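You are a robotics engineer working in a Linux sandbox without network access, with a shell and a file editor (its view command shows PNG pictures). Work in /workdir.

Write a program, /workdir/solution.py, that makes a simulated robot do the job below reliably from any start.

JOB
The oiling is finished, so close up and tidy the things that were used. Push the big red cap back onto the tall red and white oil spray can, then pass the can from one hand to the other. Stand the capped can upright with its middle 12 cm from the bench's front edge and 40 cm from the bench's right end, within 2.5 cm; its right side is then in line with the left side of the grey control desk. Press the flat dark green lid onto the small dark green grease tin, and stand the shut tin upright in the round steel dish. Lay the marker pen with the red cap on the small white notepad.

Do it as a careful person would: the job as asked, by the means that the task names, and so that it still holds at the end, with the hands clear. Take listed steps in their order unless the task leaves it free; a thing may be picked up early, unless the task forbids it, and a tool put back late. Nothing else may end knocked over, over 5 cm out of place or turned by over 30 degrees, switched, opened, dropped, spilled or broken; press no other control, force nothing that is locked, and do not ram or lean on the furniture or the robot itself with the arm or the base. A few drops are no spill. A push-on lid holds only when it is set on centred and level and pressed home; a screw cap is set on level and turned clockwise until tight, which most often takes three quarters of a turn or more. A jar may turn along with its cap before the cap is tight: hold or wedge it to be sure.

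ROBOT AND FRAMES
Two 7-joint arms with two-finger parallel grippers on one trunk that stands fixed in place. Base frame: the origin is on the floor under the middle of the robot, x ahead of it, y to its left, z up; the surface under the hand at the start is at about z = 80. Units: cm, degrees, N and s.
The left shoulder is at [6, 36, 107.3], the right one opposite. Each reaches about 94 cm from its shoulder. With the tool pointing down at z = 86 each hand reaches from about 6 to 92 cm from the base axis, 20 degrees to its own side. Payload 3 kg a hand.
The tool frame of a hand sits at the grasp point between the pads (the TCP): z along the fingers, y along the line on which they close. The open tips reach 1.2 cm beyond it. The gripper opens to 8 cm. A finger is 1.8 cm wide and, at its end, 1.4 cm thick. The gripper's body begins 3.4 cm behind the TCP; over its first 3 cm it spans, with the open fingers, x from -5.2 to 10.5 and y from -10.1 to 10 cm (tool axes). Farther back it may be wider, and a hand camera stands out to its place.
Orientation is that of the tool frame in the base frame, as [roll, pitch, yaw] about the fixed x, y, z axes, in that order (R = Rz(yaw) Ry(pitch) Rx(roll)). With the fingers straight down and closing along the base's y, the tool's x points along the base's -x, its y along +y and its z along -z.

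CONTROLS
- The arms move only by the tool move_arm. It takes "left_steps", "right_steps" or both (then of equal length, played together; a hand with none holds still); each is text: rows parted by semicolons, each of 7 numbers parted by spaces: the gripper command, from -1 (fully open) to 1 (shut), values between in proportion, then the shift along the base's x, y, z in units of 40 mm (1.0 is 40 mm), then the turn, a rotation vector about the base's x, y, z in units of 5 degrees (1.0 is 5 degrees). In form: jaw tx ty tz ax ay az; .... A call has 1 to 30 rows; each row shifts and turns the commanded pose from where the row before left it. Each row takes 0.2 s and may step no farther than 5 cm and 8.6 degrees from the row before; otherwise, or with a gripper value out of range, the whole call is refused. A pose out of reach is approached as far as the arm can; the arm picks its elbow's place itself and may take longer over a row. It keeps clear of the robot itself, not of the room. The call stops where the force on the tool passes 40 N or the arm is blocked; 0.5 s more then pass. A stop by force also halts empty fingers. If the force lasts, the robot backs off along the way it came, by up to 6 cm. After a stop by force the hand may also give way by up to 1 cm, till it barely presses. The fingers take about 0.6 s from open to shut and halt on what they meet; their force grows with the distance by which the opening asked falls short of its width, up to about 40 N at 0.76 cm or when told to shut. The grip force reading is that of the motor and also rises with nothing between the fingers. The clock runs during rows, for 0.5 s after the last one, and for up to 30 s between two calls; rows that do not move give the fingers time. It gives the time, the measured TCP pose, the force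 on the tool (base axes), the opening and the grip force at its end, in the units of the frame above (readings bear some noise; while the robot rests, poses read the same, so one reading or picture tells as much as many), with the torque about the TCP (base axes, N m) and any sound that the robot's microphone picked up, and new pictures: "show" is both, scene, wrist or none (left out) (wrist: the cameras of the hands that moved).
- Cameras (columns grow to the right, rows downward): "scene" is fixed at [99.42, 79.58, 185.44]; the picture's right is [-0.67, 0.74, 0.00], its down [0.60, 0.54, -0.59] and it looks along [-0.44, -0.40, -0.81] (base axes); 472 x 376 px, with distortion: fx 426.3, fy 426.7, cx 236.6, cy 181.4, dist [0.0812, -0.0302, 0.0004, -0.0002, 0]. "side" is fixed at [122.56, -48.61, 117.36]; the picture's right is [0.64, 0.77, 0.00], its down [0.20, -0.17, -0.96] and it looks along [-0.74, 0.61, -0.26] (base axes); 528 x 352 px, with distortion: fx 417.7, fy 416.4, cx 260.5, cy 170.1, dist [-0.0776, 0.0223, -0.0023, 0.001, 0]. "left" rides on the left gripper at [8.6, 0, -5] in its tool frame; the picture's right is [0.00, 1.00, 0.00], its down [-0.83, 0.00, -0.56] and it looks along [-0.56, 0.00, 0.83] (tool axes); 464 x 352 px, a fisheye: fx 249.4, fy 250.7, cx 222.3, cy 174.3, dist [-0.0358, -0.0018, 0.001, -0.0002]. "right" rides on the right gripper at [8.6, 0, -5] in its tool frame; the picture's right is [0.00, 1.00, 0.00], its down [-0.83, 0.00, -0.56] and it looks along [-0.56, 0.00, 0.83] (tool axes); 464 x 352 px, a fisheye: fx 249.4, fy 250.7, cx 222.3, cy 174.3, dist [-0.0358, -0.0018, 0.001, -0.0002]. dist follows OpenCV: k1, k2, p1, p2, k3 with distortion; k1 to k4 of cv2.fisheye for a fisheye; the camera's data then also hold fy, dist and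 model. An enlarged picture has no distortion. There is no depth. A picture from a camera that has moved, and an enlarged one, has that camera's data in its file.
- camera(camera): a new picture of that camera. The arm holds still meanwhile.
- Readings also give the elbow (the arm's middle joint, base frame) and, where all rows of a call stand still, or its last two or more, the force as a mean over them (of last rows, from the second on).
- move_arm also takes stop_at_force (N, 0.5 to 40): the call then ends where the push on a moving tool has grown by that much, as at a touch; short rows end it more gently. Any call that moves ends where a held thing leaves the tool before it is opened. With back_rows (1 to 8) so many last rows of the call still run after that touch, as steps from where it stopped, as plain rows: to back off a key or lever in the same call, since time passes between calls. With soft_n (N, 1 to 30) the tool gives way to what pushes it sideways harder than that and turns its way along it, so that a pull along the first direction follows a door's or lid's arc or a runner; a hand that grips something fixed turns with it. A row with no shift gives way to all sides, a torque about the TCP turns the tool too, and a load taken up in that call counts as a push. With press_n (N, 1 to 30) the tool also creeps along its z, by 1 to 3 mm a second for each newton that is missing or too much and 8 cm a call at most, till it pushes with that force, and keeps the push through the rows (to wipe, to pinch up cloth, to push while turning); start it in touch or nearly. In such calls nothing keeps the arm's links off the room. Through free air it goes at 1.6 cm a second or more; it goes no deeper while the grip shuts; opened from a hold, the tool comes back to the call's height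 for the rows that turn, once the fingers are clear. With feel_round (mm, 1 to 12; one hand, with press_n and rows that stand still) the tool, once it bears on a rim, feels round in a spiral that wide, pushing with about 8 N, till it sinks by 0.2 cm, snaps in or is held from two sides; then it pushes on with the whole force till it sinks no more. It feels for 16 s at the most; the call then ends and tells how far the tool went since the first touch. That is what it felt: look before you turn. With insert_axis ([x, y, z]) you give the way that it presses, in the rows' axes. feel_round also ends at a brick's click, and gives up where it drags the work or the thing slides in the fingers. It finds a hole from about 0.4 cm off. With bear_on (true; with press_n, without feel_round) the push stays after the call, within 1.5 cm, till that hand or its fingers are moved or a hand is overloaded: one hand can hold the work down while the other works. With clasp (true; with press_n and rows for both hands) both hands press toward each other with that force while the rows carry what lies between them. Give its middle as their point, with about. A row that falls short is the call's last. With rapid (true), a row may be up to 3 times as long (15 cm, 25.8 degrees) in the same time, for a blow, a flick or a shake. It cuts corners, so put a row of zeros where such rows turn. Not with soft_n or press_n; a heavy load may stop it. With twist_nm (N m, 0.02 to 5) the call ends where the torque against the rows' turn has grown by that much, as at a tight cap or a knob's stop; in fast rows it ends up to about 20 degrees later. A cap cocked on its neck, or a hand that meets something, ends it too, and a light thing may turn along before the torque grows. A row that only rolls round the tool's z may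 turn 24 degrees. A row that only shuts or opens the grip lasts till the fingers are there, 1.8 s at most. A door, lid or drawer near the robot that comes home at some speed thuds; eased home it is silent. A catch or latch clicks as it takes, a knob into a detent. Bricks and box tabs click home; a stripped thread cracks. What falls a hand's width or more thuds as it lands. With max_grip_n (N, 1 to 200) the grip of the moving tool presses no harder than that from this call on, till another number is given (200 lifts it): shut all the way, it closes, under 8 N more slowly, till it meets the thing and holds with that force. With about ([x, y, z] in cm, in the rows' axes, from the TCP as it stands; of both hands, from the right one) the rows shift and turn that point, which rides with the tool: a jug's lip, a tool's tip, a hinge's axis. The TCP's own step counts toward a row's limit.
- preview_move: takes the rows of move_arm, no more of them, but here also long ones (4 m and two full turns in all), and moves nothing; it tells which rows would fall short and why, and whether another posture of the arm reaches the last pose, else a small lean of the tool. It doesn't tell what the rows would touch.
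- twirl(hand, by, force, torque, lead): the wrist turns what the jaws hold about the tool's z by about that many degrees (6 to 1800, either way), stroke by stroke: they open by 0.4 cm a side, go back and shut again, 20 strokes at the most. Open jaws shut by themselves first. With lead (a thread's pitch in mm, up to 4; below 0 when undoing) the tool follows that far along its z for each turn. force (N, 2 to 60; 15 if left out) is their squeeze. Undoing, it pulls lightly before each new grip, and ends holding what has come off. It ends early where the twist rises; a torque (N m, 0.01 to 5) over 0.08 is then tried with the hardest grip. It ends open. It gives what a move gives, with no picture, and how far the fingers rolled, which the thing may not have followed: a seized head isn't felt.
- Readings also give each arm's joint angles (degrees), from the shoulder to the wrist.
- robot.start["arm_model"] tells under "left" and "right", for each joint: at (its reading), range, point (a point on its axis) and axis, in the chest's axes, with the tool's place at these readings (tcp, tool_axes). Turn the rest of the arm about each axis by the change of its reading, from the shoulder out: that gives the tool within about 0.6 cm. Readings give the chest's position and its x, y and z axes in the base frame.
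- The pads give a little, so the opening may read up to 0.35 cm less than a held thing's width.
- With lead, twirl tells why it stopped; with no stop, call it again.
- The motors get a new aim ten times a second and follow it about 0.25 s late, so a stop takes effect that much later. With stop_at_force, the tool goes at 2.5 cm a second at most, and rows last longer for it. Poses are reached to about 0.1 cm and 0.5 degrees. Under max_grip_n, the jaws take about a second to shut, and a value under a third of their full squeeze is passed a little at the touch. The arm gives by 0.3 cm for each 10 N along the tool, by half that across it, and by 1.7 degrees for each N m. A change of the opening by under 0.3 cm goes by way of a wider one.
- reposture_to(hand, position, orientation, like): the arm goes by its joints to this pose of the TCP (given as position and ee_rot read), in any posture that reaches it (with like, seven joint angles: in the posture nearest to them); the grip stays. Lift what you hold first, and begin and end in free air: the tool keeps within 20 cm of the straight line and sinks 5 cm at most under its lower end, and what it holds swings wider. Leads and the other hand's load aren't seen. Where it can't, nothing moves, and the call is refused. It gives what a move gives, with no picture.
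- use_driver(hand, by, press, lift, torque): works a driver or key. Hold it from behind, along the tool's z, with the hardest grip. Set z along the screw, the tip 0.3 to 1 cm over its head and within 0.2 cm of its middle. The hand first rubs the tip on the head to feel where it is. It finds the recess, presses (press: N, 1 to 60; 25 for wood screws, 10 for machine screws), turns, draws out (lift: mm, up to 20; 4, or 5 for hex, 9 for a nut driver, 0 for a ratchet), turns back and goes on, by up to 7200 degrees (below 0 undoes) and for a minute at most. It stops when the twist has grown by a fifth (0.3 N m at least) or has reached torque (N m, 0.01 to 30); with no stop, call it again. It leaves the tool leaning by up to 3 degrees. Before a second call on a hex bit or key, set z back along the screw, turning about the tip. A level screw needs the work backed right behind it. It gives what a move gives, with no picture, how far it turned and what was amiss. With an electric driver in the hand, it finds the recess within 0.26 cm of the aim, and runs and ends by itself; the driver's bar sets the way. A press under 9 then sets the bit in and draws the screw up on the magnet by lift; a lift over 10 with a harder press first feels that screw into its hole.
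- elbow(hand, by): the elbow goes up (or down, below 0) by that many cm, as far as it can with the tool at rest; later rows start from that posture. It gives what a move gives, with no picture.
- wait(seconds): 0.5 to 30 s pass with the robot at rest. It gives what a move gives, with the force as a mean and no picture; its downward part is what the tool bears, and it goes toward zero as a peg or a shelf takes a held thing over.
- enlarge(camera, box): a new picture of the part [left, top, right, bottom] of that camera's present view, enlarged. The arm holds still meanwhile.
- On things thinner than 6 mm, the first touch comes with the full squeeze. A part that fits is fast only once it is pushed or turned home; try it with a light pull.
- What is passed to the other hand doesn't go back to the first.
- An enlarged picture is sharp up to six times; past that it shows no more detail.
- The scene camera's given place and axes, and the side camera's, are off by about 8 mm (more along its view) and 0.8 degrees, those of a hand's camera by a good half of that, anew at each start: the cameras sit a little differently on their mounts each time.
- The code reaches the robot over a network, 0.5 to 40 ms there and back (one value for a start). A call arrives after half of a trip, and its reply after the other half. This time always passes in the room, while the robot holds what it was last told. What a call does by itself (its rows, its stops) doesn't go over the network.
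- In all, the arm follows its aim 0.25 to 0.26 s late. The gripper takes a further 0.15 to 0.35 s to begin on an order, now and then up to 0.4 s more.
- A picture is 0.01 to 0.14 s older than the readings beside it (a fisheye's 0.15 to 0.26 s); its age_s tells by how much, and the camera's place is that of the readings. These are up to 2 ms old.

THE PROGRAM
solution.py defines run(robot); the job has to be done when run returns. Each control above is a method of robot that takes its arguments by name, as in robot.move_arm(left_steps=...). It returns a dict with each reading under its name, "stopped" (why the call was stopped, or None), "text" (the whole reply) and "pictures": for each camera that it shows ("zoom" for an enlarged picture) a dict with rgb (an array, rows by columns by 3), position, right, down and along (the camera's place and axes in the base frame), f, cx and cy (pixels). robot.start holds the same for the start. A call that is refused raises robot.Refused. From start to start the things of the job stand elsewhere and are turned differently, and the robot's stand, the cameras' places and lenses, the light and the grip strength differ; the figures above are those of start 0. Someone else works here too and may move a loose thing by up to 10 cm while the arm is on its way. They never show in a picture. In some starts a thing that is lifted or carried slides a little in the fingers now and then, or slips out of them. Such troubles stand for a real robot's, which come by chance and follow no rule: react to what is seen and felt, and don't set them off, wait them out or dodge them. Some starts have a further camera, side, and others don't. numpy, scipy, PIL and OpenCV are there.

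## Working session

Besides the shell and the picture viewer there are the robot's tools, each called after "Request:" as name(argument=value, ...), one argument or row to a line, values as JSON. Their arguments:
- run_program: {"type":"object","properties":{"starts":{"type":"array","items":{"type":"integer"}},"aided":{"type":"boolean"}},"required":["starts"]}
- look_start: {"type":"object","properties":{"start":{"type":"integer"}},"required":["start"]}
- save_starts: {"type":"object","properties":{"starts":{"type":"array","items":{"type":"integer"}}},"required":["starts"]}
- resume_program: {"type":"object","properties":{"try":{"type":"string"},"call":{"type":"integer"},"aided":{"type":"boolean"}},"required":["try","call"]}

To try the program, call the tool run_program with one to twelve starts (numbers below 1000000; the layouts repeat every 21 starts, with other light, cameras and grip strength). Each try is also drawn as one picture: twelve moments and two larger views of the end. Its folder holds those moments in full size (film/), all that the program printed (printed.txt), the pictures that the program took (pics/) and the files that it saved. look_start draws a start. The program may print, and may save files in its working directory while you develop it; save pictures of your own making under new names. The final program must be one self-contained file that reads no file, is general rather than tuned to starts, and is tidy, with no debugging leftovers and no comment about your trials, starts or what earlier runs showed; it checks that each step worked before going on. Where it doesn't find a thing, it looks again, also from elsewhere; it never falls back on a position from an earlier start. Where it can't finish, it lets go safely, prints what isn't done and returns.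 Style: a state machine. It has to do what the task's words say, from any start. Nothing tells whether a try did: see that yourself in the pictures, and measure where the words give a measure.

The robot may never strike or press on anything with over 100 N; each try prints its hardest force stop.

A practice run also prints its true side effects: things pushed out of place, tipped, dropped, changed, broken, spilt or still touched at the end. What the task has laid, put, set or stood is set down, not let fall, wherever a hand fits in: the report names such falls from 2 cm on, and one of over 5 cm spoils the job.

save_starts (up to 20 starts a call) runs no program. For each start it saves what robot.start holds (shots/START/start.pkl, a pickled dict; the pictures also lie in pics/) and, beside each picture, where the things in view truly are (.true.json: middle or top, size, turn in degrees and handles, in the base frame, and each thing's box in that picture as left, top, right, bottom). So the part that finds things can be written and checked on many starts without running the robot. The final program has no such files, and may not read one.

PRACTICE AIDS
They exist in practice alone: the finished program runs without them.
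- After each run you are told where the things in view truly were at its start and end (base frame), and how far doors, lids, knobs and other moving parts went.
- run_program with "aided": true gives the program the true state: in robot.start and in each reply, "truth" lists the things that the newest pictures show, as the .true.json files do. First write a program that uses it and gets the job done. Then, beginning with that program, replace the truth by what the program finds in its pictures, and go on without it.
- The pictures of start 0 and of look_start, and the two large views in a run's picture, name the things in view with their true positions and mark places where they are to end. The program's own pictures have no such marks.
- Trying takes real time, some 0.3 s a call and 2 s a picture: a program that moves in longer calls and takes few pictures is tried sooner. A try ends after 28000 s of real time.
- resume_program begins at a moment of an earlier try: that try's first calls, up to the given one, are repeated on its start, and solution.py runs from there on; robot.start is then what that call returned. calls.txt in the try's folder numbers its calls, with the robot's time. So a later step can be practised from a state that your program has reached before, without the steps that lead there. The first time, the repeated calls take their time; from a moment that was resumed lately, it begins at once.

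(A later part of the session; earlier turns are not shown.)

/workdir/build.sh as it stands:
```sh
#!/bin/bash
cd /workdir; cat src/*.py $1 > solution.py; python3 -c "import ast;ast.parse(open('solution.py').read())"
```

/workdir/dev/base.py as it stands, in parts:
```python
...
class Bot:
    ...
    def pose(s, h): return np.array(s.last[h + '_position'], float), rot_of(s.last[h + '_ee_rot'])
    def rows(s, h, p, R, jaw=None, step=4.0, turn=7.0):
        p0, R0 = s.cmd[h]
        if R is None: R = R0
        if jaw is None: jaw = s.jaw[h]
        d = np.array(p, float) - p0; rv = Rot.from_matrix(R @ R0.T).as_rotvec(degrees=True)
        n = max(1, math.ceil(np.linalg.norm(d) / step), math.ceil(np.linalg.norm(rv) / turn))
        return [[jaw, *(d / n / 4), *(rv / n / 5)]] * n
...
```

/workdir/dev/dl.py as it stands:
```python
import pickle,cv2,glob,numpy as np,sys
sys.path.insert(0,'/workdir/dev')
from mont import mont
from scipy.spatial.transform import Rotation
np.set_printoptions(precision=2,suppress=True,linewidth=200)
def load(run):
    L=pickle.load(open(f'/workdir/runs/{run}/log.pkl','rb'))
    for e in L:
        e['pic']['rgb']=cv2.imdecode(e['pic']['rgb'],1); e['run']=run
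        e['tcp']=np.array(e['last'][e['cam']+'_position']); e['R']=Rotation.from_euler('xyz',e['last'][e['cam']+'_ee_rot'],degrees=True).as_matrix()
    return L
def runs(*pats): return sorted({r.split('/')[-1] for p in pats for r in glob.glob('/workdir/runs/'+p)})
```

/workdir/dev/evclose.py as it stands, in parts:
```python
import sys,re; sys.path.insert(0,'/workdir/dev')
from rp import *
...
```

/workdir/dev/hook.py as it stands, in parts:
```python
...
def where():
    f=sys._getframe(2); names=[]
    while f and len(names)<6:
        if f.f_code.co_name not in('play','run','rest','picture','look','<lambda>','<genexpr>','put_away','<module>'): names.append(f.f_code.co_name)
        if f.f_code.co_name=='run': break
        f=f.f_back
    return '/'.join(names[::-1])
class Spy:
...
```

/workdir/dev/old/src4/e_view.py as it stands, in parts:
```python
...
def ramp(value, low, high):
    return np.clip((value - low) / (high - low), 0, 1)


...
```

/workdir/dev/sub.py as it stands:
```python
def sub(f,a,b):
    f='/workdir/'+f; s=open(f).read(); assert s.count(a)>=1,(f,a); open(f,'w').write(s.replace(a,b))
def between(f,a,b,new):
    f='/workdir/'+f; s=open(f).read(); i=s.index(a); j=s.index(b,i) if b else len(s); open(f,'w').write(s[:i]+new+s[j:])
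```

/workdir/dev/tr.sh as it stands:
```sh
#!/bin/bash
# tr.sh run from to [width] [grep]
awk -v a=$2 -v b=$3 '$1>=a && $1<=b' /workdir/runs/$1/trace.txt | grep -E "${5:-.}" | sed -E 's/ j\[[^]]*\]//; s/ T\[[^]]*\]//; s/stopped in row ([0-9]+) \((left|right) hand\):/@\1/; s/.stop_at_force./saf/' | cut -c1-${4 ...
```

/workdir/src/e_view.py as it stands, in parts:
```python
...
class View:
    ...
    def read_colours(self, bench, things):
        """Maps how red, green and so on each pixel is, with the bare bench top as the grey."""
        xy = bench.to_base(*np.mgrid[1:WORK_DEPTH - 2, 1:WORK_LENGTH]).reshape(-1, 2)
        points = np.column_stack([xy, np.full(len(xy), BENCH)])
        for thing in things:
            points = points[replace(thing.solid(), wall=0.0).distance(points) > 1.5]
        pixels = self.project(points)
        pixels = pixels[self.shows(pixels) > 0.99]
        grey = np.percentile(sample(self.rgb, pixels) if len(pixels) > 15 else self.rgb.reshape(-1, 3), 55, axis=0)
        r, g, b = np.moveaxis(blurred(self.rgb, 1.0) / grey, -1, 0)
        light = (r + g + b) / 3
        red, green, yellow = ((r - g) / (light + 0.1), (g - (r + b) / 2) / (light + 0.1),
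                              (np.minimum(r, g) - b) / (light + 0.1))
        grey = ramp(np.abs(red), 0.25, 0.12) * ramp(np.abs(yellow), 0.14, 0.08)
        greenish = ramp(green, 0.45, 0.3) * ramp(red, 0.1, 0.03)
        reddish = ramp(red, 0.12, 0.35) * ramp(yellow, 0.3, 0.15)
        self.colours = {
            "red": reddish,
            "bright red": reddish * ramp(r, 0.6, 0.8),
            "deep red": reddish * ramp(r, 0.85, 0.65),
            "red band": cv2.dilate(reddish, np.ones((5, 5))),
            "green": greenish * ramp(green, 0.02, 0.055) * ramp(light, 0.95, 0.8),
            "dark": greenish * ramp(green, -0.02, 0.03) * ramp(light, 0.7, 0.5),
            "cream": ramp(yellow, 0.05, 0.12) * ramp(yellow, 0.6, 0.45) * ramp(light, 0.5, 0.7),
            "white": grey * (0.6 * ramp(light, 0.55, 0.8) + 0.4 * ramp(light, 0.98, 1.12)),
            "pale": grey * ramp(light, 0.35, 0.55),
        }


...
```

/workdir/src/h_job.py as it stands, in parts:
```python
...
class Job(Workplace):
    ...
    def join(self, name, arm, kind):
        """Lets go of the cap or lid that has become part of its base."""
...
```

```bash
cd /workdir && python3 - <<'EOF'
import sys; sys.path.insert(0,'/workdir/dev')
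from sub import *
sub('src/e_view.py','ramp(yellow, 0.6, 0.45) * ramp(light, 0.5, 0.7)','ramp(yellow, 0.6, 0.45) * ramp(light, 0.25, 0.5)')
EOF
OMP_NUM_THREADS=1 OPENBLAS_NUM_THREADS=1 python3 dev/evclose.py '021*' '022*' '023*' '025*' | grep -A4 "^tin"; python3 dev/rp.py 022_start52:196:pen 023_start73:171:pen 025_start1:127:tin
```

```text
tin/bring 36 median 0.65 maxerr 0.35
     c 0.41 sup 0.80 col 0.68 seen 0.62 err 0.03 021_start49:125
     c 0.47 sup 0.92 col 0.68 seen 0.62 err 0.11 023_start83:129
     c 0.47 sup 0.94 col 0.68 seen 0.61 err 0.07 025_start10:125
     c 0.47 sup 0.94 col 0.68 seen 0.62 err 0.05 022_start52:127
tin/pick 12 median 0.90 maxerr 0.19
     c 0.61 sup 0.84 col 0.72 seen 1.00 err 0.09 022_start53:34
     c 0.63 sup 0.83 col 0.76 seen 1.00 err 0.06 023_start74:34
     c 0.68 sup 0.90 col 0.76 seen 1.00 err 0.17 025_start11:40
     c 0.82 sup 0.86 col 0.96 seen 1.00 err 0.09 023_start74:30
022_start52:196:pen [(array([ 70.61, -21.98]), 295, 0.83), (array([ 74.06, -29.56]), 115, 0.28)] known [ 70.96 -22.98] colour [0.67] edge [0.63 0.15 1.  ] [70.7, -22.3, 80.9]
023_start73:171:pen [(array([ 72.64, -12.64]), 300, 0.88)] known [ 73.04 -13.16] colour [0.96] edge [0.63 0.21 1.  ] [72.7, -13.0, 80.9]
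025_start1:127:tin [(array([73.95, -4.45]), 0, 0.54)] known [74.33 -4.58] colour [0.63] edge [0.47 0.11 0.66] [74.0, -4.4, 82.5]
```

View /workdir/dev/a.png

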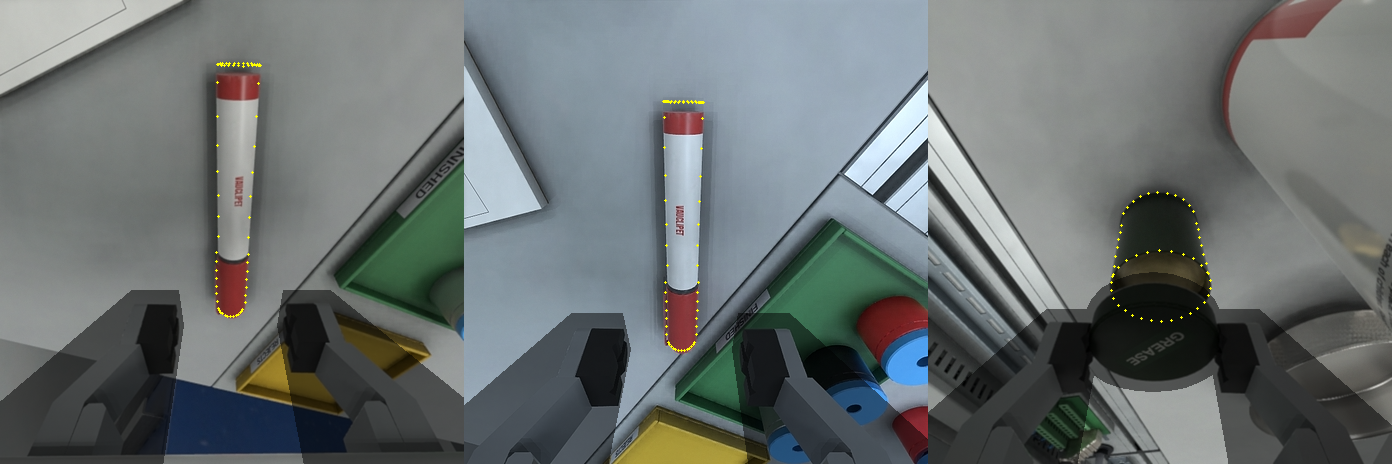

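```bash
cd /workdir && cat > dev/inject.py <<'EOF'

# ======================= fault injection (development only) =======================
import random
INJECT=dict(cap=(12,18),can=(7,16),tin=(6,14))
TILT=dict(can=3,tin=0)
_mv=Spy.move_arm
def _move_arm(s,**k):
    if not hasattr(s,'due'):
        s.rnd=random.Random(time.time_ns()); s.due={n:s.rnd.randint(*r) for n,r in INJECT.items()}
    h='left' if 'left_steps' in k else 'right'; arm=getattr(s.job,h,None)
    if arm and arm.load and len(k)==1 and 'travel' in where() and arm.load.name in s.due and 'put_back' not in where():
        n=arm.load.name; rows=[r.split() for r in k[h+'_steps'].split(';')]
        if s.due[n]<len(rows) or len(rows)==1:
            i=min(s.due.pop(n),len(rows)); rows=(rows+[['1']+['0']*6]*3)[:i+3]; rows=[list(r) for r in rows]
            if TILT.get(n):
                sg=s.rnd.choice((-1,1)); rows=rows[:i]+[['1','0','0','0','%.2f'%(1.6*sg),'%.2f'%(s.rnd.uniform(-.3,.3)),'0'] for _ in range(TILT[n])]+[['1']+['0']*6 for _ in range(3)]; i+=TILT[n]
            if i>23: _mv(s,**{h+'_steps':'; '.join(' '.join(r) for r in rows[:8])}); rows=rows[8:]; i-=8
            for r in rows[i:]: r[0]='%.3f'%max(-1,1-(arm.width+0.8)/4)
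            rows+=[['1']+['0']*6]*4
            rep=dict(_mv(s,**{h+'_steps':'; '.join(' '.join(r) for r in rows)})); rep['stopped']='injected drop'
            print('   inject',n,'call',s.n,'at',rep[h+'_position'],'h %.1f'%(rep[h+'_position'][2]-arm.load.pose[2]))
            return rep
        s.due[n]-=len(rows)
    return _mv(s,**k)
Spy.move_arm=_move_arm
EOF
./build.sh "dev/hook.py dev/inject.py"
```

```text
(no output)
```

Request:
run_program(
  starts=[1,10,11,4,6,9],
  aided=true,
)

```text
start 1: the program ran to its end; ended at 236 s after 137 calls; force stops 0; side effects: lubricant tipped; lubricant was dropped, not set down; lubricant/cap was dropped, not set down; picture: runs/026_start1/film.png
truly, at the start (base frame, cm): penetrating oil can middle [76.2, 18.0, 88.1], turned -90.0 degrees; front of the bench top [68.2, 30.0, 80.0], turned -90.0 degrees; grease tin middle [74.0, -4.4, 82.5], turned 156.0 degrees; parts dish top [63.3, 11.2, 81.4], turned -98.0 degrees; marker pen middle [78.0, -26.0, 80.9], turned -90.0 degrees; pad of test records middle [61.7, -21.4, 80.4], turned 86.0 degrees; grease tin lid middle [77.0, -12.0, 80.5], turned -90.0 degrees; steel parts dish middle [63.3, 11.2, 82.1], turned -98.0 degrees; lid middle [75.0, 30.0, 82.3], turned -90.0 degrees; tray of finished cylinders middle [89.2, -25.5, 80.6], turned -90.0 degrees; end cap middle [91.5, -25.6, 82.9], turned -50.0 degrees
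truly, at the end (base frame, cm): penetrating oil can middle [79.6, 13.2, 83.3], turned -24.0 degrees; front of the bench top [68.2, 30.0, 80.0], turned -90.0 degrees; grease tin middle [74.0, -6.0, 82.5], turned 156.0 degrees; parts dish top [63.2, 11.2, 81.4], turned -97.0 degrees; marker pen middle [78.0, -26.0, 80.9], turned -90.0 degrees; pad of test records middle [61.7, -21.4, 80.4], turned 86.0 degrees; steel parts dish middle [63.2, 11.2, 82.1], turned -97.0 degrees; lid middle [82.6, 19.8, 83.3], turned -24.0 degrees; upper coils middle [102.0, 16.4, 92.9], slid to 0.0 (shut 0.0, open 0.8); coil spring middle [102.0, 16.4, 92.1], turned -90.0 degrees; end cap middle [91.7, -20.6, 82.9], turned -90.0 degrees; finished cylinder middle [91.7, -20.6, 81.5], turned -90.0 degrees; spring feeder slide middle [102.0, 17.6, 82.6], slid to 0.0 (shut 0.0, open 6.6); end cap middle [91.5, -25.6, 82.9], turned -50.0 degrees; tray of finished cylinders middle [89.2, -25.5, 80.6], turned -90.0 degrees; finished cylinder middle [91.5, -25.6, 81.5], turned -50.0 degrees
truly, parts that move: upper coils slides from 0 (shut) to 8 (open) mm: 0 at the start, 0 to 0 on the way, 0 at the end; spring feeder slide slides from 0 (shut) to 66 (open) mm: 0 at the start, 0 to 0 on the way, 0 at the end
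   inject cap call 55 at [75.29, 26.65, 97.9] h 15.9
cap_can: the cap slipped out of the left hand
   at call 55
   inject can call 122 at [74.17, 3.67, 99.38] h 4.2
pass_can: the can slipped out of the left hand
   at call 122
draw_back: row 1 steps farther than a row can; nothing moved
survey: row 1 steps farther than a row can; nothing moved
   at call 124
draw_back: row 1 steps farther than a row can; nothing moved
survey: row 1 steps farther than a row can; nothing moved
   at call 126
draw_back: row 1 steps farther than a row can; nothing moved
survey: row 1 steps farther than a row can; nothing moved
   at call 128
draw_back: row 1 steps farther than a row can; nothing moved
Not done: pass the can to the other hand; stand the can in its place; press the lid onto the tin; stand the tin in the dish; lay the pen on the notepad

start 10: the program ran to its end; ended at 363 s after 212 calls; force stops 0; side effects: lubricant tipped; picture: runs/026_start10/film.png
truly, at the start (base frame, cm): penetrating oil can middle [69.6, 29.5, 88.1], turned 10.0 degrees; front of the bench top [63.2, 40.0, 80.0], turned -90.0 degrees; grease tin middle [71.9, 4.4, 82.5], turned -101.0 degrees; parts dish top [61.2, 17.0, 81.4], turned -90.0 degrees; marker pen middle [72.7, -13.0, 80.9], turned -59.0 degrees; pad of test records middle [58.6, -16.5, 80.4], turned 46.0 degrees; grease tin lid middle [72.0, -2.0, 80.5], turned -90.0 degrees; end cap middle [86.5, -15.6, 82.9], turned -50.0 degrees; lid middle [70.0, 40.0, 82.3], turned -90.0 degrees; end cap middle [86.7, -10.7, 82.9], turned -90.0 degrees; end cap middle [86.7, -20.7, 82.9], turned -10.0 degrees; steel parts dish middle [61.2, 17.0, 82.1], turned -90.0 degrees; tray of finished cylinders middle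 [84.2, -15.5, 80.6], turned -90.0 degrees; finished cylinder middle [86.5, -15.6, 81.5], turned -50.0 degrees; finished cylinder middle [86.7, -10.7, 81.5], turned -90.0 degrees; finished cylinder middle [86.7, -20.7, 81.5], turned -10.0 degrees
truly, at the end (base frame, cm): penetrating oil can middle [59.9, 36.5, 83.3], turned 74.0 degrees; front of the bench top [63.2, 40.0, 80.0], turned -90.0 degrees; grease tin middle [71.9, 4.4, 82.5], turned -101.0 degrees; parts dish top [61.2, 17.0, 81.4], turned -90.0 degrees; marker pen middle [72.7, -13.0, 80.9], turned -59.0 degrees; pad of test records middle [58.6, -16.5, 80.4], turned 46.0 degrees; steel parts dish middle [61.2, 17.0, 82.1], turned -90.0 degrees; lid middle [52.9, 38.4, 83.3], turned -106.0 degrees; upper coils middle [97.0, 26.3, 92.9], slid to 0.0 (shut 0.0, open 0.8); coil spring middle [97.0, 26.3, 92.1], turned -90.0 degrees; spring feeder slide middle [97.0, 27.5, 82.6], slid to 0.0 (shut 0.0, open 6.6); red disc part middle [96.1, 44.5, 83.9], turned -90.0 degrees; end cap middle [86.7, -10.7, 82.9], turned -90.0 degrees; end cap middle [115.0, 22.6, 93.6], turned -90.0 degrees
truly, parts that move: spring feeder slide slides from 0 (shut) to 66 (open) mm: 0 at the start, 0 to 0 on the way, 0 at the end; upper coils slides from 0 (shut) to 8 (open) mm: 0 at the start, 0 to 0 on the way, 0 at the end
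   inject cap call 57 at [68.38, 36.84, 96.57] h 14.5
cap_can: the cap slipped out of the left hand
   at call 57
cap_can: the left hand met something on its way down
   at call 84
cap_can: the left hand met something on its way down
   at call 109
cap_can: the left hand met something on its way down
   at call 134
   inject can call 201 at [70.72, 27.69, 99.46] h 4.2
pass_can: the can slipped out of the left hand
   at call 201
draw_back: row 1 steps farther than a row can; nothing moved
survey: row 1 steps farther than a row can; nothing moved
   at call 203
draw_back: row 1 steps farther than a row can; nothing moved
survey: row 1 steps farther than a row can; nothing moved
   at call 205
draw_back: row 1 steps farther than a row can; nothing moved
Not done: pass the can to the other hand; stand the can in its place; press the lid onto the tin; stand the tin in the dish; lay the pen on the notepad

start 11: the program ran to its end; ended at 366 s after 201 calls; force stops 0; side effects: lubricant tipped; lubricant was dropped, not set down; lubricant/cap was dropped, not set down; picture: runs/026_start11/film.png
truly, at the start (base frame, cm): penetrating oil can middle [76.2, 23.0, 88.1], turned -90.0 degrees; front of the bench top [68.2, 35.0, 80.0], turned -90.0 degrees; grease tin middle [81.7, 1.8, 82.5], turned -152.0 degrees; parts dish top [66.2, 12.0, 81.4], turned -90.0 degrees; marker pen middle [74.3, -20.3, 80.9], turned 97.0 degrees; pad of test records middle [59.9, -21.5, 80.4], turned -138.0 degrees; grease tin lid middle [77.0, -7.0, 80.5], turned -90.0 degrees; lid middle [75.0, 35.0, 82.3], turned -90.0 degrees; steel parts dish middle [66.2, 12.0, 82.1], turned -90.0 degrees
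truly, at the end (base frame, cm): penetrating oil can middle [75.8, 3.8, 83.3], turned -7.0 degrees; front of the bench top [68.2, 35.0, 80.0], turned -90.0 degrees; grease tin middle [67.1, 25.9, 82.5], turned 178.0 degrees; parts dish top [66.1, 12.0, 81.4], turned -90.0 degrees; marker pen middle [74.3, -20.3, 80.9], turned 97.0 degrees; pad of test records middle [59.9, -21.5, 80.4], turned -138.0 degrees; steel parts dish middle [66.1, 12.0, 82.1], turned -90.0 degrees; upper coils middle [102.0, 21.3, 92.9], slid to 0.0 (shut 0.0, open 0.8); coil spring middle [102.0, 21.3, 92.1], turned -90.0 degrees; grease tin lid middle [58.1, 23.0, 80.5], turned -120.0 degrees; lid middle [74.9, -3.3, 83.3], turned 1.0 degrees; spring feeder slide middle [102.0, 22.5, 82.6], slid to 0.0 (shut 0.0, open 6.6); red disc part middle [101.1, 39.5, 83.9], turned -90.0 degrees; end cap middle [91.7, -15.7, 82.9], turned -90.0 degrees; finished cylinder middle [91.7, -15.7, 81.5], turned -90.0 degrees; end cap middle [120.0, 17.6, 93.6], turned -90.0 degrees
truly, parts that move: upper coils slides from 0 (shut) to 8 (open) mm: 0 at the start, 0 to 0 on the way, 0 at the end; spring feeder slide slides from 0 (shut) to 66 (open) mm: 0 at the start, 0 to 0 on the way, 0 at the end
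   inject tin call 44 at [78.83, 3.97, 89.68] h 7.1
make_room: the tin slipped out of the left hand
   at call 44
   inject cap call 117 at [73.69, 30.29, 96.51] h 14.4
cap_can: the cap slipped out of the left hand
   at call 117
   inject can call 190 at [77.37, 18.89, 99.52] h 4.4
pass_can: the can slipped out of the left hand
   at call 190
draw_back: row 1 steps farther than a row can; nothing moved
survey: row 1 steps farther than a row can; nothing moved
   at call 192
draw_back: row 1 steps farther than a row can; nothing moved
survey: row 1 steps farther than a row can; nothing moved
   at call 194
draw_back: row 1 steps farther than a row can; nothing moved
Not done: pass the can to the other hand; stand the can in its place; press the lid onto the tin; stand the tin in the dish; lay the pen on the notepad

start 4: the program ran to its end; ended at 362 s after 209 calls; force stops 0; side effects: none; picture: runs/026_start4/film.png
truly, at the start (base frame, cm): penetrating oil can middle [66.2, 18.0, 88.1], turned -90.0 degrees; front of the bench top [58.2, 30.0, 80.0], turned -90.0 degrees; grease tin middle [69.1, -5.2, 82.5], turned -87.0 degrees; parts dish top [51.1, 3.0, 81.4], turned -92.0 degrees; marker pen middle [68.0, -26.0, 80.9], turned -90.0 degrees; pad of test records middle [58.4, -22.6, 80.4], turned 161.0 degrees; lid middle [65.0, 30.0, 82.3], turned -90.0 degrees; steel parts dish middle [51.1, 3.0, 82.1], turned -92.0 degrees; grease tin lid middle [67.0, -12.0, 80.5], turned -90.0 degrees; spring feeder slide middle [92.0, 17.5, 82.6], slid to 0.0 (shut 0.0, open 6.6)
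truly, at the end (base frame, cm): penetrating oil can middle [64.6, 8.5, 88.1], turned -126.0 degrees; front of the bench top [58.2, 30.0, 80.0], turned -90.0 degrees; grease tin middle [69.1, -5.2, 82.5], turned -87.0 degrees; parts dish top [51.1, 3.0, 81.4], turned -92.0 degrees; marker pen middle [68.0, -26.0, 80.9], turned -90.0 degrees; pad of test records middle [58.4, -22.6, 80.4], turned 161.0 degrees; lid middle [64.6, 8.5, 95.3], turned -135.0 degrees; steel parts dish middle [51.1, 3.0, 82.1], turned -92.0 degrees; upper coils middle [92.0, 16.3, 92.9], slid to 0.0 (shut 0.0, open 0.8); coil spring middle [92.0, 16.3, 92.1], turned -90.0 degrees; end cap middle [81.7, -20.7, 82.9], turned -90.0 degrees; finished cylinder middle [81.7, -20.7, 81.5], turned -90.0 degrees; grease tin lid middle [55.1, -32.9, 80.5], turned -120.0 degrees; spring feeder slide middle [92.0, 17.5, 82.6], slid to 0.0 (shut 0.0, open 6.6); end cap middle [81.5, -25.6, 82.9], turned -50.0 degrees; tray of finished cylinders middle [79.2, -25.5, 80.6], turned -90.0 degrees
truly, parts that move: spring feeder slide slides from 0 (shut) to 66 (open) mm: 0 at the start, 0 to 0 on the way, 0 at the end; upper coils slides from 0 (shut) to 8 (open) mm: 0 at the start, 0 to 0 on the way, 0 at the end
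   inject cap call 57 at [65.49, 25.54, 96.44] h 14.3
cap_can: the cap slipped out of the left hand
   at call 57
   off 80 pad [-8.5  2.1] [58.4, -22.6, 80.4] 0
cap_can: the left hand met something on its way down
   at call 82
   off 105 pad [-8.5  1.2] [58.4, -22.6, 80.4] 0
cap_can: the left hand met something on its way down
   at call 107
   off 130 pad [-8.3  1.7] [58.4, -22.6, 80.4] 0
cap_can: the left hand met something on its way down
   at call 132
   inject can call 198 at [64.0, 1.9, 99.52] h 4.3
pass_can: the can slipped out of the left hand
   at call 198
draw_back: row 1 steps farther than a row can; nothing moved
survey: row 1 steps farther than a row can; nothing moved
   at call 200
draw_back: row 1 steps farther than a row can; nothing moved
survey: row 1 steps farther than a row can; nothing moved
   at call 202
draw_back: row 1 steps farther than a row can; nothing moved
Not done: pass the can to the other hand; stand the can in its place; press the lid onto the tin; stand the tin in the dish; lay the pen on the notepad

start 6: the program ran to its end; ended at 229 s after 144 calls; force stops 0; side effects: none; picture: runs/026_start6/film.png
truly, at the start (base frame, cm): penetrating oil can middle [68.6, 27.3, 88.1], turned -82.0 degrees; front of the bench top [58.2, 40.0, 80.0], turned -90.0 degrees; grease tin middle [64.5, 11.9, 82.5], turned -69.0 degrees; parts dish top [52.3, 25.5, 81.4], turned 91.0 degrees; marker pen middle [68.0, -16.0, 80.9], turned -90.0 degrees; pad of test records middle [51.5, -11.5, 80.4], turned -155.0 degrees; steel parts dish middle [52.3, 25.5, 82.1], turned 91.0 degrees; lid middle [65.0, 40.0, 82.3], turned -90.0 degrees; grease tin lid middle [67.0, -2.0, 80.5], turned -90.0 degrees; end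 cap middle [81.5, -15.6, 82.9], turned -50.0 degrees; end cap middle [81.7, -10.7, 82.9], turned -90.0 degrees; end cap middle [81.7, -20.7, 82.9], turned -10.0 degrees; tray of finished cylinders middle [79.2, -15.5, 80.6], turned -90.0 degrees; finished cylinder middle [81.5, -15.6, 81.5], turned -50.0 degrees; finished cylinder middle [81.7, -10.7, 81.5], turned -90.0 degrees; finished cylinder middle [81.7, -20.7, 81.5], turned -10.0 degrees
truly, at the end (base frame, cm): penetrating oil can middle [66.2, 29.9, 88.1], turned -102.0 degrees; front of the bench top [58.2, 40.0, 80.0], turned -90.0 degrees; grease tin middle [64.5, 11.9, 82.5], turned -69.0 degrees; parts dish top [52.3, 25.5, 81.4], turned 91.0 degrees; marker pen middle [68.0, -16.0, 80.9], turned -90.0 degrees; pad of test records middle [51.5, -11.5, 80.4], turned -155.0 degrees; lid middle [66.2, 29.9, 95.3], turned 62.0 degrees; steel parts dish middle [52.3, 25.5, 82.1], turned 91.0 degrees; upper coils middle [92.0, 26.3, 92.9], slid to 0.0 (shut 0.0, open 0.8); coil spring middle [92.0, 26.3, 92.1], turned -90.0 degrees; spring feeder slide middle [92.0, 27.5, 82.6], slid to 0.0 (shut 0.0, open 6.6); red disc part middle [91.1, 44.5, 83.9], turned -90.0 degrees; grease tin lid middle [55.5, -22.7, 80.5], turned -90.0 degrees; end cap middle [81.7, -10.7, 82.9], turned -90.0 degrees; finished cylinder middle [81.7, -10.7, 81.5], turned -90.0 degrees; end cap middle [110.0, 22.6, 93.6], turned -90.0 degrees
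truly, parts that move: spring feeder slide slides from 0 (shut) to 66 (open) mm: 0 at the start, 0 to 0 on the way, 0 at the end; upper coils slides from 0 (shut) to 8 (open) mm: 0 at the start, 0 to 0 on the way, 0 at the end
   inject cap call 60 at [64.86, 34.35, 95.14] h 13.1
cap_can: the cap slipped out of the left hand
   at call 60
   inject can call 129 at [66.05, 23.24, 99.5] h 4.3
pass_can: the can slipped out of the left hand
   at call 129
draw_back: row 1 steps farther than a row can; nothing moved
survey: row 1 steps farther than a row can; nothing moved
   at call 131
draw_back: row 1 steps farther than a row can; nothing moved
survey: row 1 steps farther than a row can; nothing moved
   at call 133
draw_back: row 1 steps farther than a row can; nothing moved
survey: row 1 steps farther than a row can; nothing moved
   at call 135
draw_back: row 1 steps farther than a row can; nothing moved
Not done: pass the can to the other hand; stand the can in its place; press the lid onto the tin; stand the tin in the dish; lay the pen on the notepad

start 9: the program ran to its end; ended at 290 s after 179 calls; force stops 0; side effects: lubricant tipped; lubricant was dropped, not set down; picture: runs/026_start9/film.png
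truly, at the start (base frame, cm): penetrating oil can middle [74.6, 23.2, 88.1], turned -75.0 degrees; front of the bench top [63.2, 35.0, 80.0], turned -90.0 degrees; grease tin middle [75.9, 4.6, 82.5], turned -75.0 degrees; parts dish top [56.5, 19.1, 81.4], turned 89.0 degrees; marker pen middle [51.6, -17.1, 80.9], turned 105.0 degrees; pad of test records middle [64.9, -19.4, 80.4], turned 33.0 degrees; steel parts dish middle [56.5, 19.1, 82.1], turned 89.0 degrees; lid middle [70.0, 35.0, 82.3], turned -90.0 degrees; grease tin lid middle [72.0, -7.0, 80.5], turned -90.0 degrees; end cap middle [86.5, -20.6, 82.9], turned -50.0 degrees; end cap middle [86.7, -15.6, 82.9], turned -90.0 degrees; tray of finished cylinders middle [84.2, -20.5, 80.6], turned -90.0 degrees; end cap middle [86.7, -25.6, 82.9], turned -10.0 degrees
truly, at the end (base frame, cm): penetrating oil can middle [77.5, 4.6, 83.3], turned 173.0 degrees; front of the bench top [63.2, 35.0, 80.0], turned -90.0 degrees; grease tin middle [71.5, 1.1, 82.5], turned -68.0 degrees; parts dish top [56.5, 19.1, 81.4], turned 89.0 degrees; marker pen middle [51.6, -17.1, 80.9], turned 105.0 degrees; pad of test records middle [64.9, -19.4, 80.4], turned 33.0 degrees; upper coils middle [97.0, 21.4, 92.9], slid to 0.0 (shut 0.0, open 0.8); steel parts dish middle [56.5, 19.1, 82.1], turned 89.0 degrees; coil spring middle [97.0, 21.4, 92.1], turned -90.0 degrees; grease tin lid middle [60.5, 32.1, 80.5], turned -75.0 degrees; lid middle [76.6, -2.6, 83.3], turned 173.0 degrees; spring feeder slide middle [97.0, 22.6, 82.6], slid to 0.0 (shut 0.0, open 6.6); red disc part middle [96.0, 39.5, 83.9], turned -90.0 degrees; end cap middle [86.7, -15.6, 82.9], turned -90.0 degrees; finished cylinder middle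 [86.7, -15.6, 81.5], turned -90.0 degrees; end cap middle [115.0, 17.6, 93.6], turned -90.0 degrees
truly, parts that move: spring feeder slide slides from 0 (shut) to 66 (open) mm: 0 at the start, 0 to 0 on the way, 0 at the end; upper coils slides from 0 (shut) to 8 (open) mm: 0 at the start, 0 to 0 on the way, 0 at the end
   inject cap call 65 at [71.15, 31.96, 94.89] h 12.8
cap_can: the cap slipped out of the left hand
   at call 65
cap_can: the cap slipped out of the left hand
   at call 97
   inject can call 168 at [73.29, 19.69, 99.4] h 4.2
pass_can: the can slipped out of the left hand
   at call 168
draw_back: row 1 steps farther than a row can; nothing moved
survey: row 1 steps farther than a row can; nothing moved
   at call 170
draw_back: row 1 steps farther than a row can; nothing moved
survey: row 1 steps farther than a row can; nothing moved
   at call 172
draw_back: row 1 steps farther than a row can; nothing moved
Not done: pass the can to the other hand; stand the can in its place; press the lid onto the tin; stand the tin in the dish; lay the pen on the notepad
```

```bash
cd /workdir && dev/tr.sh 026_start10 72 88 230; dev/tr.sh 026_start10 100 170 200 "seen|touch"; dev/tr.sh 026_start4 72 86 230;  python3 dev/rp.py 026_start10:75:cap 026_start10:81:cap 026_start4:80:cap 2>&1 | tail -4
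```

```text
72 t138.7 survey/look_round/_move_arm l n1  -> [66.03, 17.85, 113.2] [179.9, -26.3, 179.9] w7.95 F[-0.15, -0.1, 0.0]  
73 pic left survey/look_round
74 t141.2 survey/look_round/travel/move/_move_arm l n9  -> [65.81, 41.55, 113.3] [-179.9, -26.3, 179.9] w7.95 F[0.4, -1.2, -0.2]  
75 t141.8 survey/look_round/travel/move/_move_arm l n1  -> [65.48, 42.1, 113.23] [179.8, -25.8, -180.0] w7.95 F[0.3, -0.2, 0.4]  
76 t142.6 survey/look_round/_move_arm l n1  -> [65.5, 42.1, 113.22] [179.8, -25.8, -180.0] w7.95 F[-0.01, 0.02, 0.12]  
77 pic left survey/look_round
77   seen dish [-0.19 -0.29], pad [ 0.27 -0.15], cap [0.07 0.06], can [ 0.18 -0.06], tin [-0.4  -0.06], pen [0.17 0.13], lid [0.3 0. ] missing []
78 t153.9 cap_can/pick/travel/move/_move_arm l n14  -> [68.34, 36.61, 100.84] [180.0, 7.9, 105.0] w7.95 F[0.3, -0.3, -0.8]  
79 t154.6 cap_can/pick/travel/descend/move/_move_arm l n1  -> [68.36, 36.69, 100.72] [180.0, 7.9, 105.2] w7.95 F[0.1, -0.4, -0.7]  
80 t159.3 cap_can/pick/travel/descend/feel/_move_arm l n21 {saf: 5.0} -> [68.31, 36.7, 90.13] [180.0, 7.9, 105.2] w7.95 F[-1.5, -0.6, -0.6]  
81 t160.0 cap_can/pick/look_again/_move_arm l n1  -> [68.31, 36.69, 90.15] [180.0, 7.9, 105.2] w7.95 F[-0.19, -0.12, 0.21]  
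82 pic left cap_can/pick/look_again
82   seen cap [0.02 0.01] missing []
83 t161.0 cap_can/pick/descend/move/_move_arm l n1  -> [68.31, 36.71, 89.92] [180.0, 7.9, 105.2] w7.95 F[0.0, 0.0, -0.3]  
84 t162.8 cap_can/pick/descend/feel/_move_arm l n7 {saf: 5.0} -> [68.27, 36.71, 87.87] [-180.0, 8.1, 105.2] w7.95 F[0.1, -0.3, 0.4] @7 touch 
85 t163.5 draw_back/draw_back/halt/_move_arm l n1  -> [68.28, 36.68, 87.87] [-180.0, 8.2, 105.2] w7.95 F[-0.21, 0.34, -0.14]  
86 t164.2 draw_back/draw_back/set_opening/_move_arm l n1  -> [68.28, 36.67, 87.87] [-180.0, 8.2, 105.2] w7.95 F[0.08, 0.77, 0.16]  
87 t165.8 draw_back/draw_back/withdraw/move/_move_arm l n5  -> [68.17, 37.62, 95.31] [-180.0, 8.2, 105.2] w7.95 F[0.4, 0.8, -0.1]  
88 t166.4 draw_back/draw_back/halt/_move_arm r n1  -> [41.99, -46.0, 109.9] [179.7, -0.1, -179.8] w7.95 F[-0.19, 0.17, -0.21]  
102   seen dish [-0.19 -0.37], pad [ 0.27 -0.17], cap [ 0.14 -0.01], can [ 0.07 -0.07], tin [ 0.11 -0.04], pen [0.14 0.18], lid [0.33 0.  ] missing []
107   seen cap [ 0.04 -0.01] missing []
109 t207.0 cap_can/pick/descend/feel/_move_arm l n8 {saf: 5.0} -> [68.48, 36.4, 88.32] [180.0, 7.9, 105.1] w7.95 F[-0.5, 0.2, -0.1] @7 touch 
127   seen dish [ 0.03 -0.04], pad [-0.05 -0.2 ], cap [ 0.19 -0.01], can [ 0.14 -0.05], tin [-0.38 -0.08], pen [0.17 0.22], lid [ 0.35 -0.02] missing []
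132   seen cap [0.04 0.04] missing []
134 t256.2 cap_can/pick/descend/feel/_move_arm l n8 {saf: 5.0} -> [68.35, 36.46, 88.16] [179.9, 8.1, 104.8] w7.95 F[-0.2, -0.1, 0.9] @7 touch 
152   seen dish [ 0.01 -0.06], pad [ 0.3  -0.15], cap [ 0.14 -0.01], can [ 0.14 -0.02], tin [-0.33 -0.03], pen [0.14 0.16], lid [ 0.33 -0.01] missing []
157   seen cap [ 0.02 -0.04] missing []
161   seen cap [ 0.02 -0.09] missing []
167   seen can [0.12 0.03] missing []
72 pic left survey/look_round
73 t135.6 survey/look_round/travel/move/_move_arm l n9  -> [61.95, 32.4, 113.31] [-179.8, -26.2, -179.8] w7.98 F[0.3, 0.0, -0.5]  
74 t136.3 survey/look_round/_move_arm l n1  -> [61.95, 32.38, 113.28] [-180.0, -26.2, -179.7] w7.98 F[0.01, -0.14, 0.17]  
75 pic left survey/look_round
75   seen dish [ 0.25 -0.32], pad [ 0.15 -0.05], cap [ 0.12 -0.35], can [ 0.3 -0.5], tin [ 0.15 -0.12], pen [ 0.2  -0.03], lid [ 0.07 -0.03] missing []
76 t148.0 cap_can/pick/travel/move/_move_arm l n16  -> [65.88, 24.67, 100.81] [179.9, 7.9, 89.9] w7.98 F[0.4, 0.0, 0.3]  
77 t148.9 cap_can/pick/travel/descend/move/_move_arm l n1  -> [65.85, 24.68, 100.64] [179.9, 8.0, 90.1] w7.98 F[0.7, 0.0, 0.9]  
78 t153.7 cap_can/pick/travel/descend/feel/_move_arm l n21 {saf: 5.0} -> [65.87, 24.77, 90.41] [179.9, 8.0, 90.1] w7.98 F[-0.1, 0.2, 0.2]  
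79 t154.4 cap_can/pick/look_again/_move_arm l n1  -> [65.86, 24.77, 90.41] [179.9, 8.0, 90.1] w7.98 F[-0.38, 0.24, -0.24]  
80 pic left cap_can/pick/look_again
80   seen pad [-8.55  2.13], cap [-0.03 -0.07] missing []
81 t155.9 cap_can/pick/descend/move/_move_arm l n1  -> [65.67, 25.0, 90.36] [179.9, 8.0, 90.1] w7.98 F[-0.7, -0.6, -0.2]  
82 t157.7 cap_can/pick/descend/feel/_move_arm l n8 {saf: 5.0} -> [65.69, 25.03, 88.28] [179.9, 8.0, 90.1] w7.98 F[-0.2, 0.4, -0.4] @6 touch 
83 t158.4 draw_back/draw_back/halt/_move_arm l n1  -> [65.69, 25.02, 88.29] [179.9, 8.0, 90.1] w7.98 F[-0.13, 0.11, -0.07]  
84 t159.2 draw_back/draw_back/set_opening/_move_arm l n1  -> [65.69, 25.02, 88.29] [179.9, 8.0, 90.1] w7.98 F[-0.38, 0.2, -0.07]  
85 t160.7 draw_back/draw_back/withdraw/move/_move_arm l n5  -> [65.73, 26.11, 95.85] [-179.7, 7.8, 90.1] w7.98 F[-0.2, 0.7, -0.4]  
86 t161.4 draw_back/draw_back/halt/_move_arm r n1  -> [41.94, -45.7, 109.88] [-179.8, 0.2, -179.9] w7.99 F[-0.14, 0.27, -0.24]  
  File "/workdir/dev/rp.py", line 20, in <module>
    run,n,name=a.split(':'); e=[e for e in load(run) if e['n']==int(n)][0]; v=view_of(e); t=e['truth'].get(name); th=e['T'].get(name) or Thing(name,*t['centre'][:2],t['yaw'],name in('pen','pad'))
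                               ~~~~~~~~~~~~~~~~~~~~~~~~~~~~~~~~~~~~~~~~^^^
IndexError: list index out of range
```

```bash
cd /workdir && python3 dev/rp.py 026_start4:80:pad 026_start10:82:cap 026_start4:105:pad; grep -h "off " runs/02[1-5]*/printed.txt | wc -l; grep "off " runs/02[1235]*/printed.txt | cut -c1-120
```

```text
026_start4:80:pad [(array([ 48.08, -20.47]), 64, 0.38), (array([ 49.85, -20.47]), 162, 0.49), (array([ 47.65, -17.12]), 142, 0.24)] known [ 58.55 -22.65] colour [0.58] edge [0.03 0.07 1.  ] [58.4, -22.6, 80.4]
026_start10:82:cap [(array([68.32, 36.41]), 0, 0.91)] known [68.37 36.46] colour [0.97] edge [0.92 0.24 1.  ] [68.3, 36.4, 82.3]
026_start4:105:pad [(array([ 47.8 , -20.78]), 63, 0.36), (array([ 49.85, -21.45]), 168, 0.53), (array([ 48. , -17.3]), 137, 0.23)] known [ 58.58 -22.67] colour [0.62] edge [0.   0.08 1.  ] [58.4, -22.6, 80.4]
52
runs/022_start52/printed.txt:   off 173 pen [1.9 9.4] [70.7, -22.3, 80.9] 18
runs/022_start58/printed.txt:   off 274 pen [-1.1  0. ] [68.8, -20.7, 81.7] 0
runs/025_start11/printed.txt:   off 226 pen [-6.3  6.1] [80.3, -26.3, 80.9] 0
```

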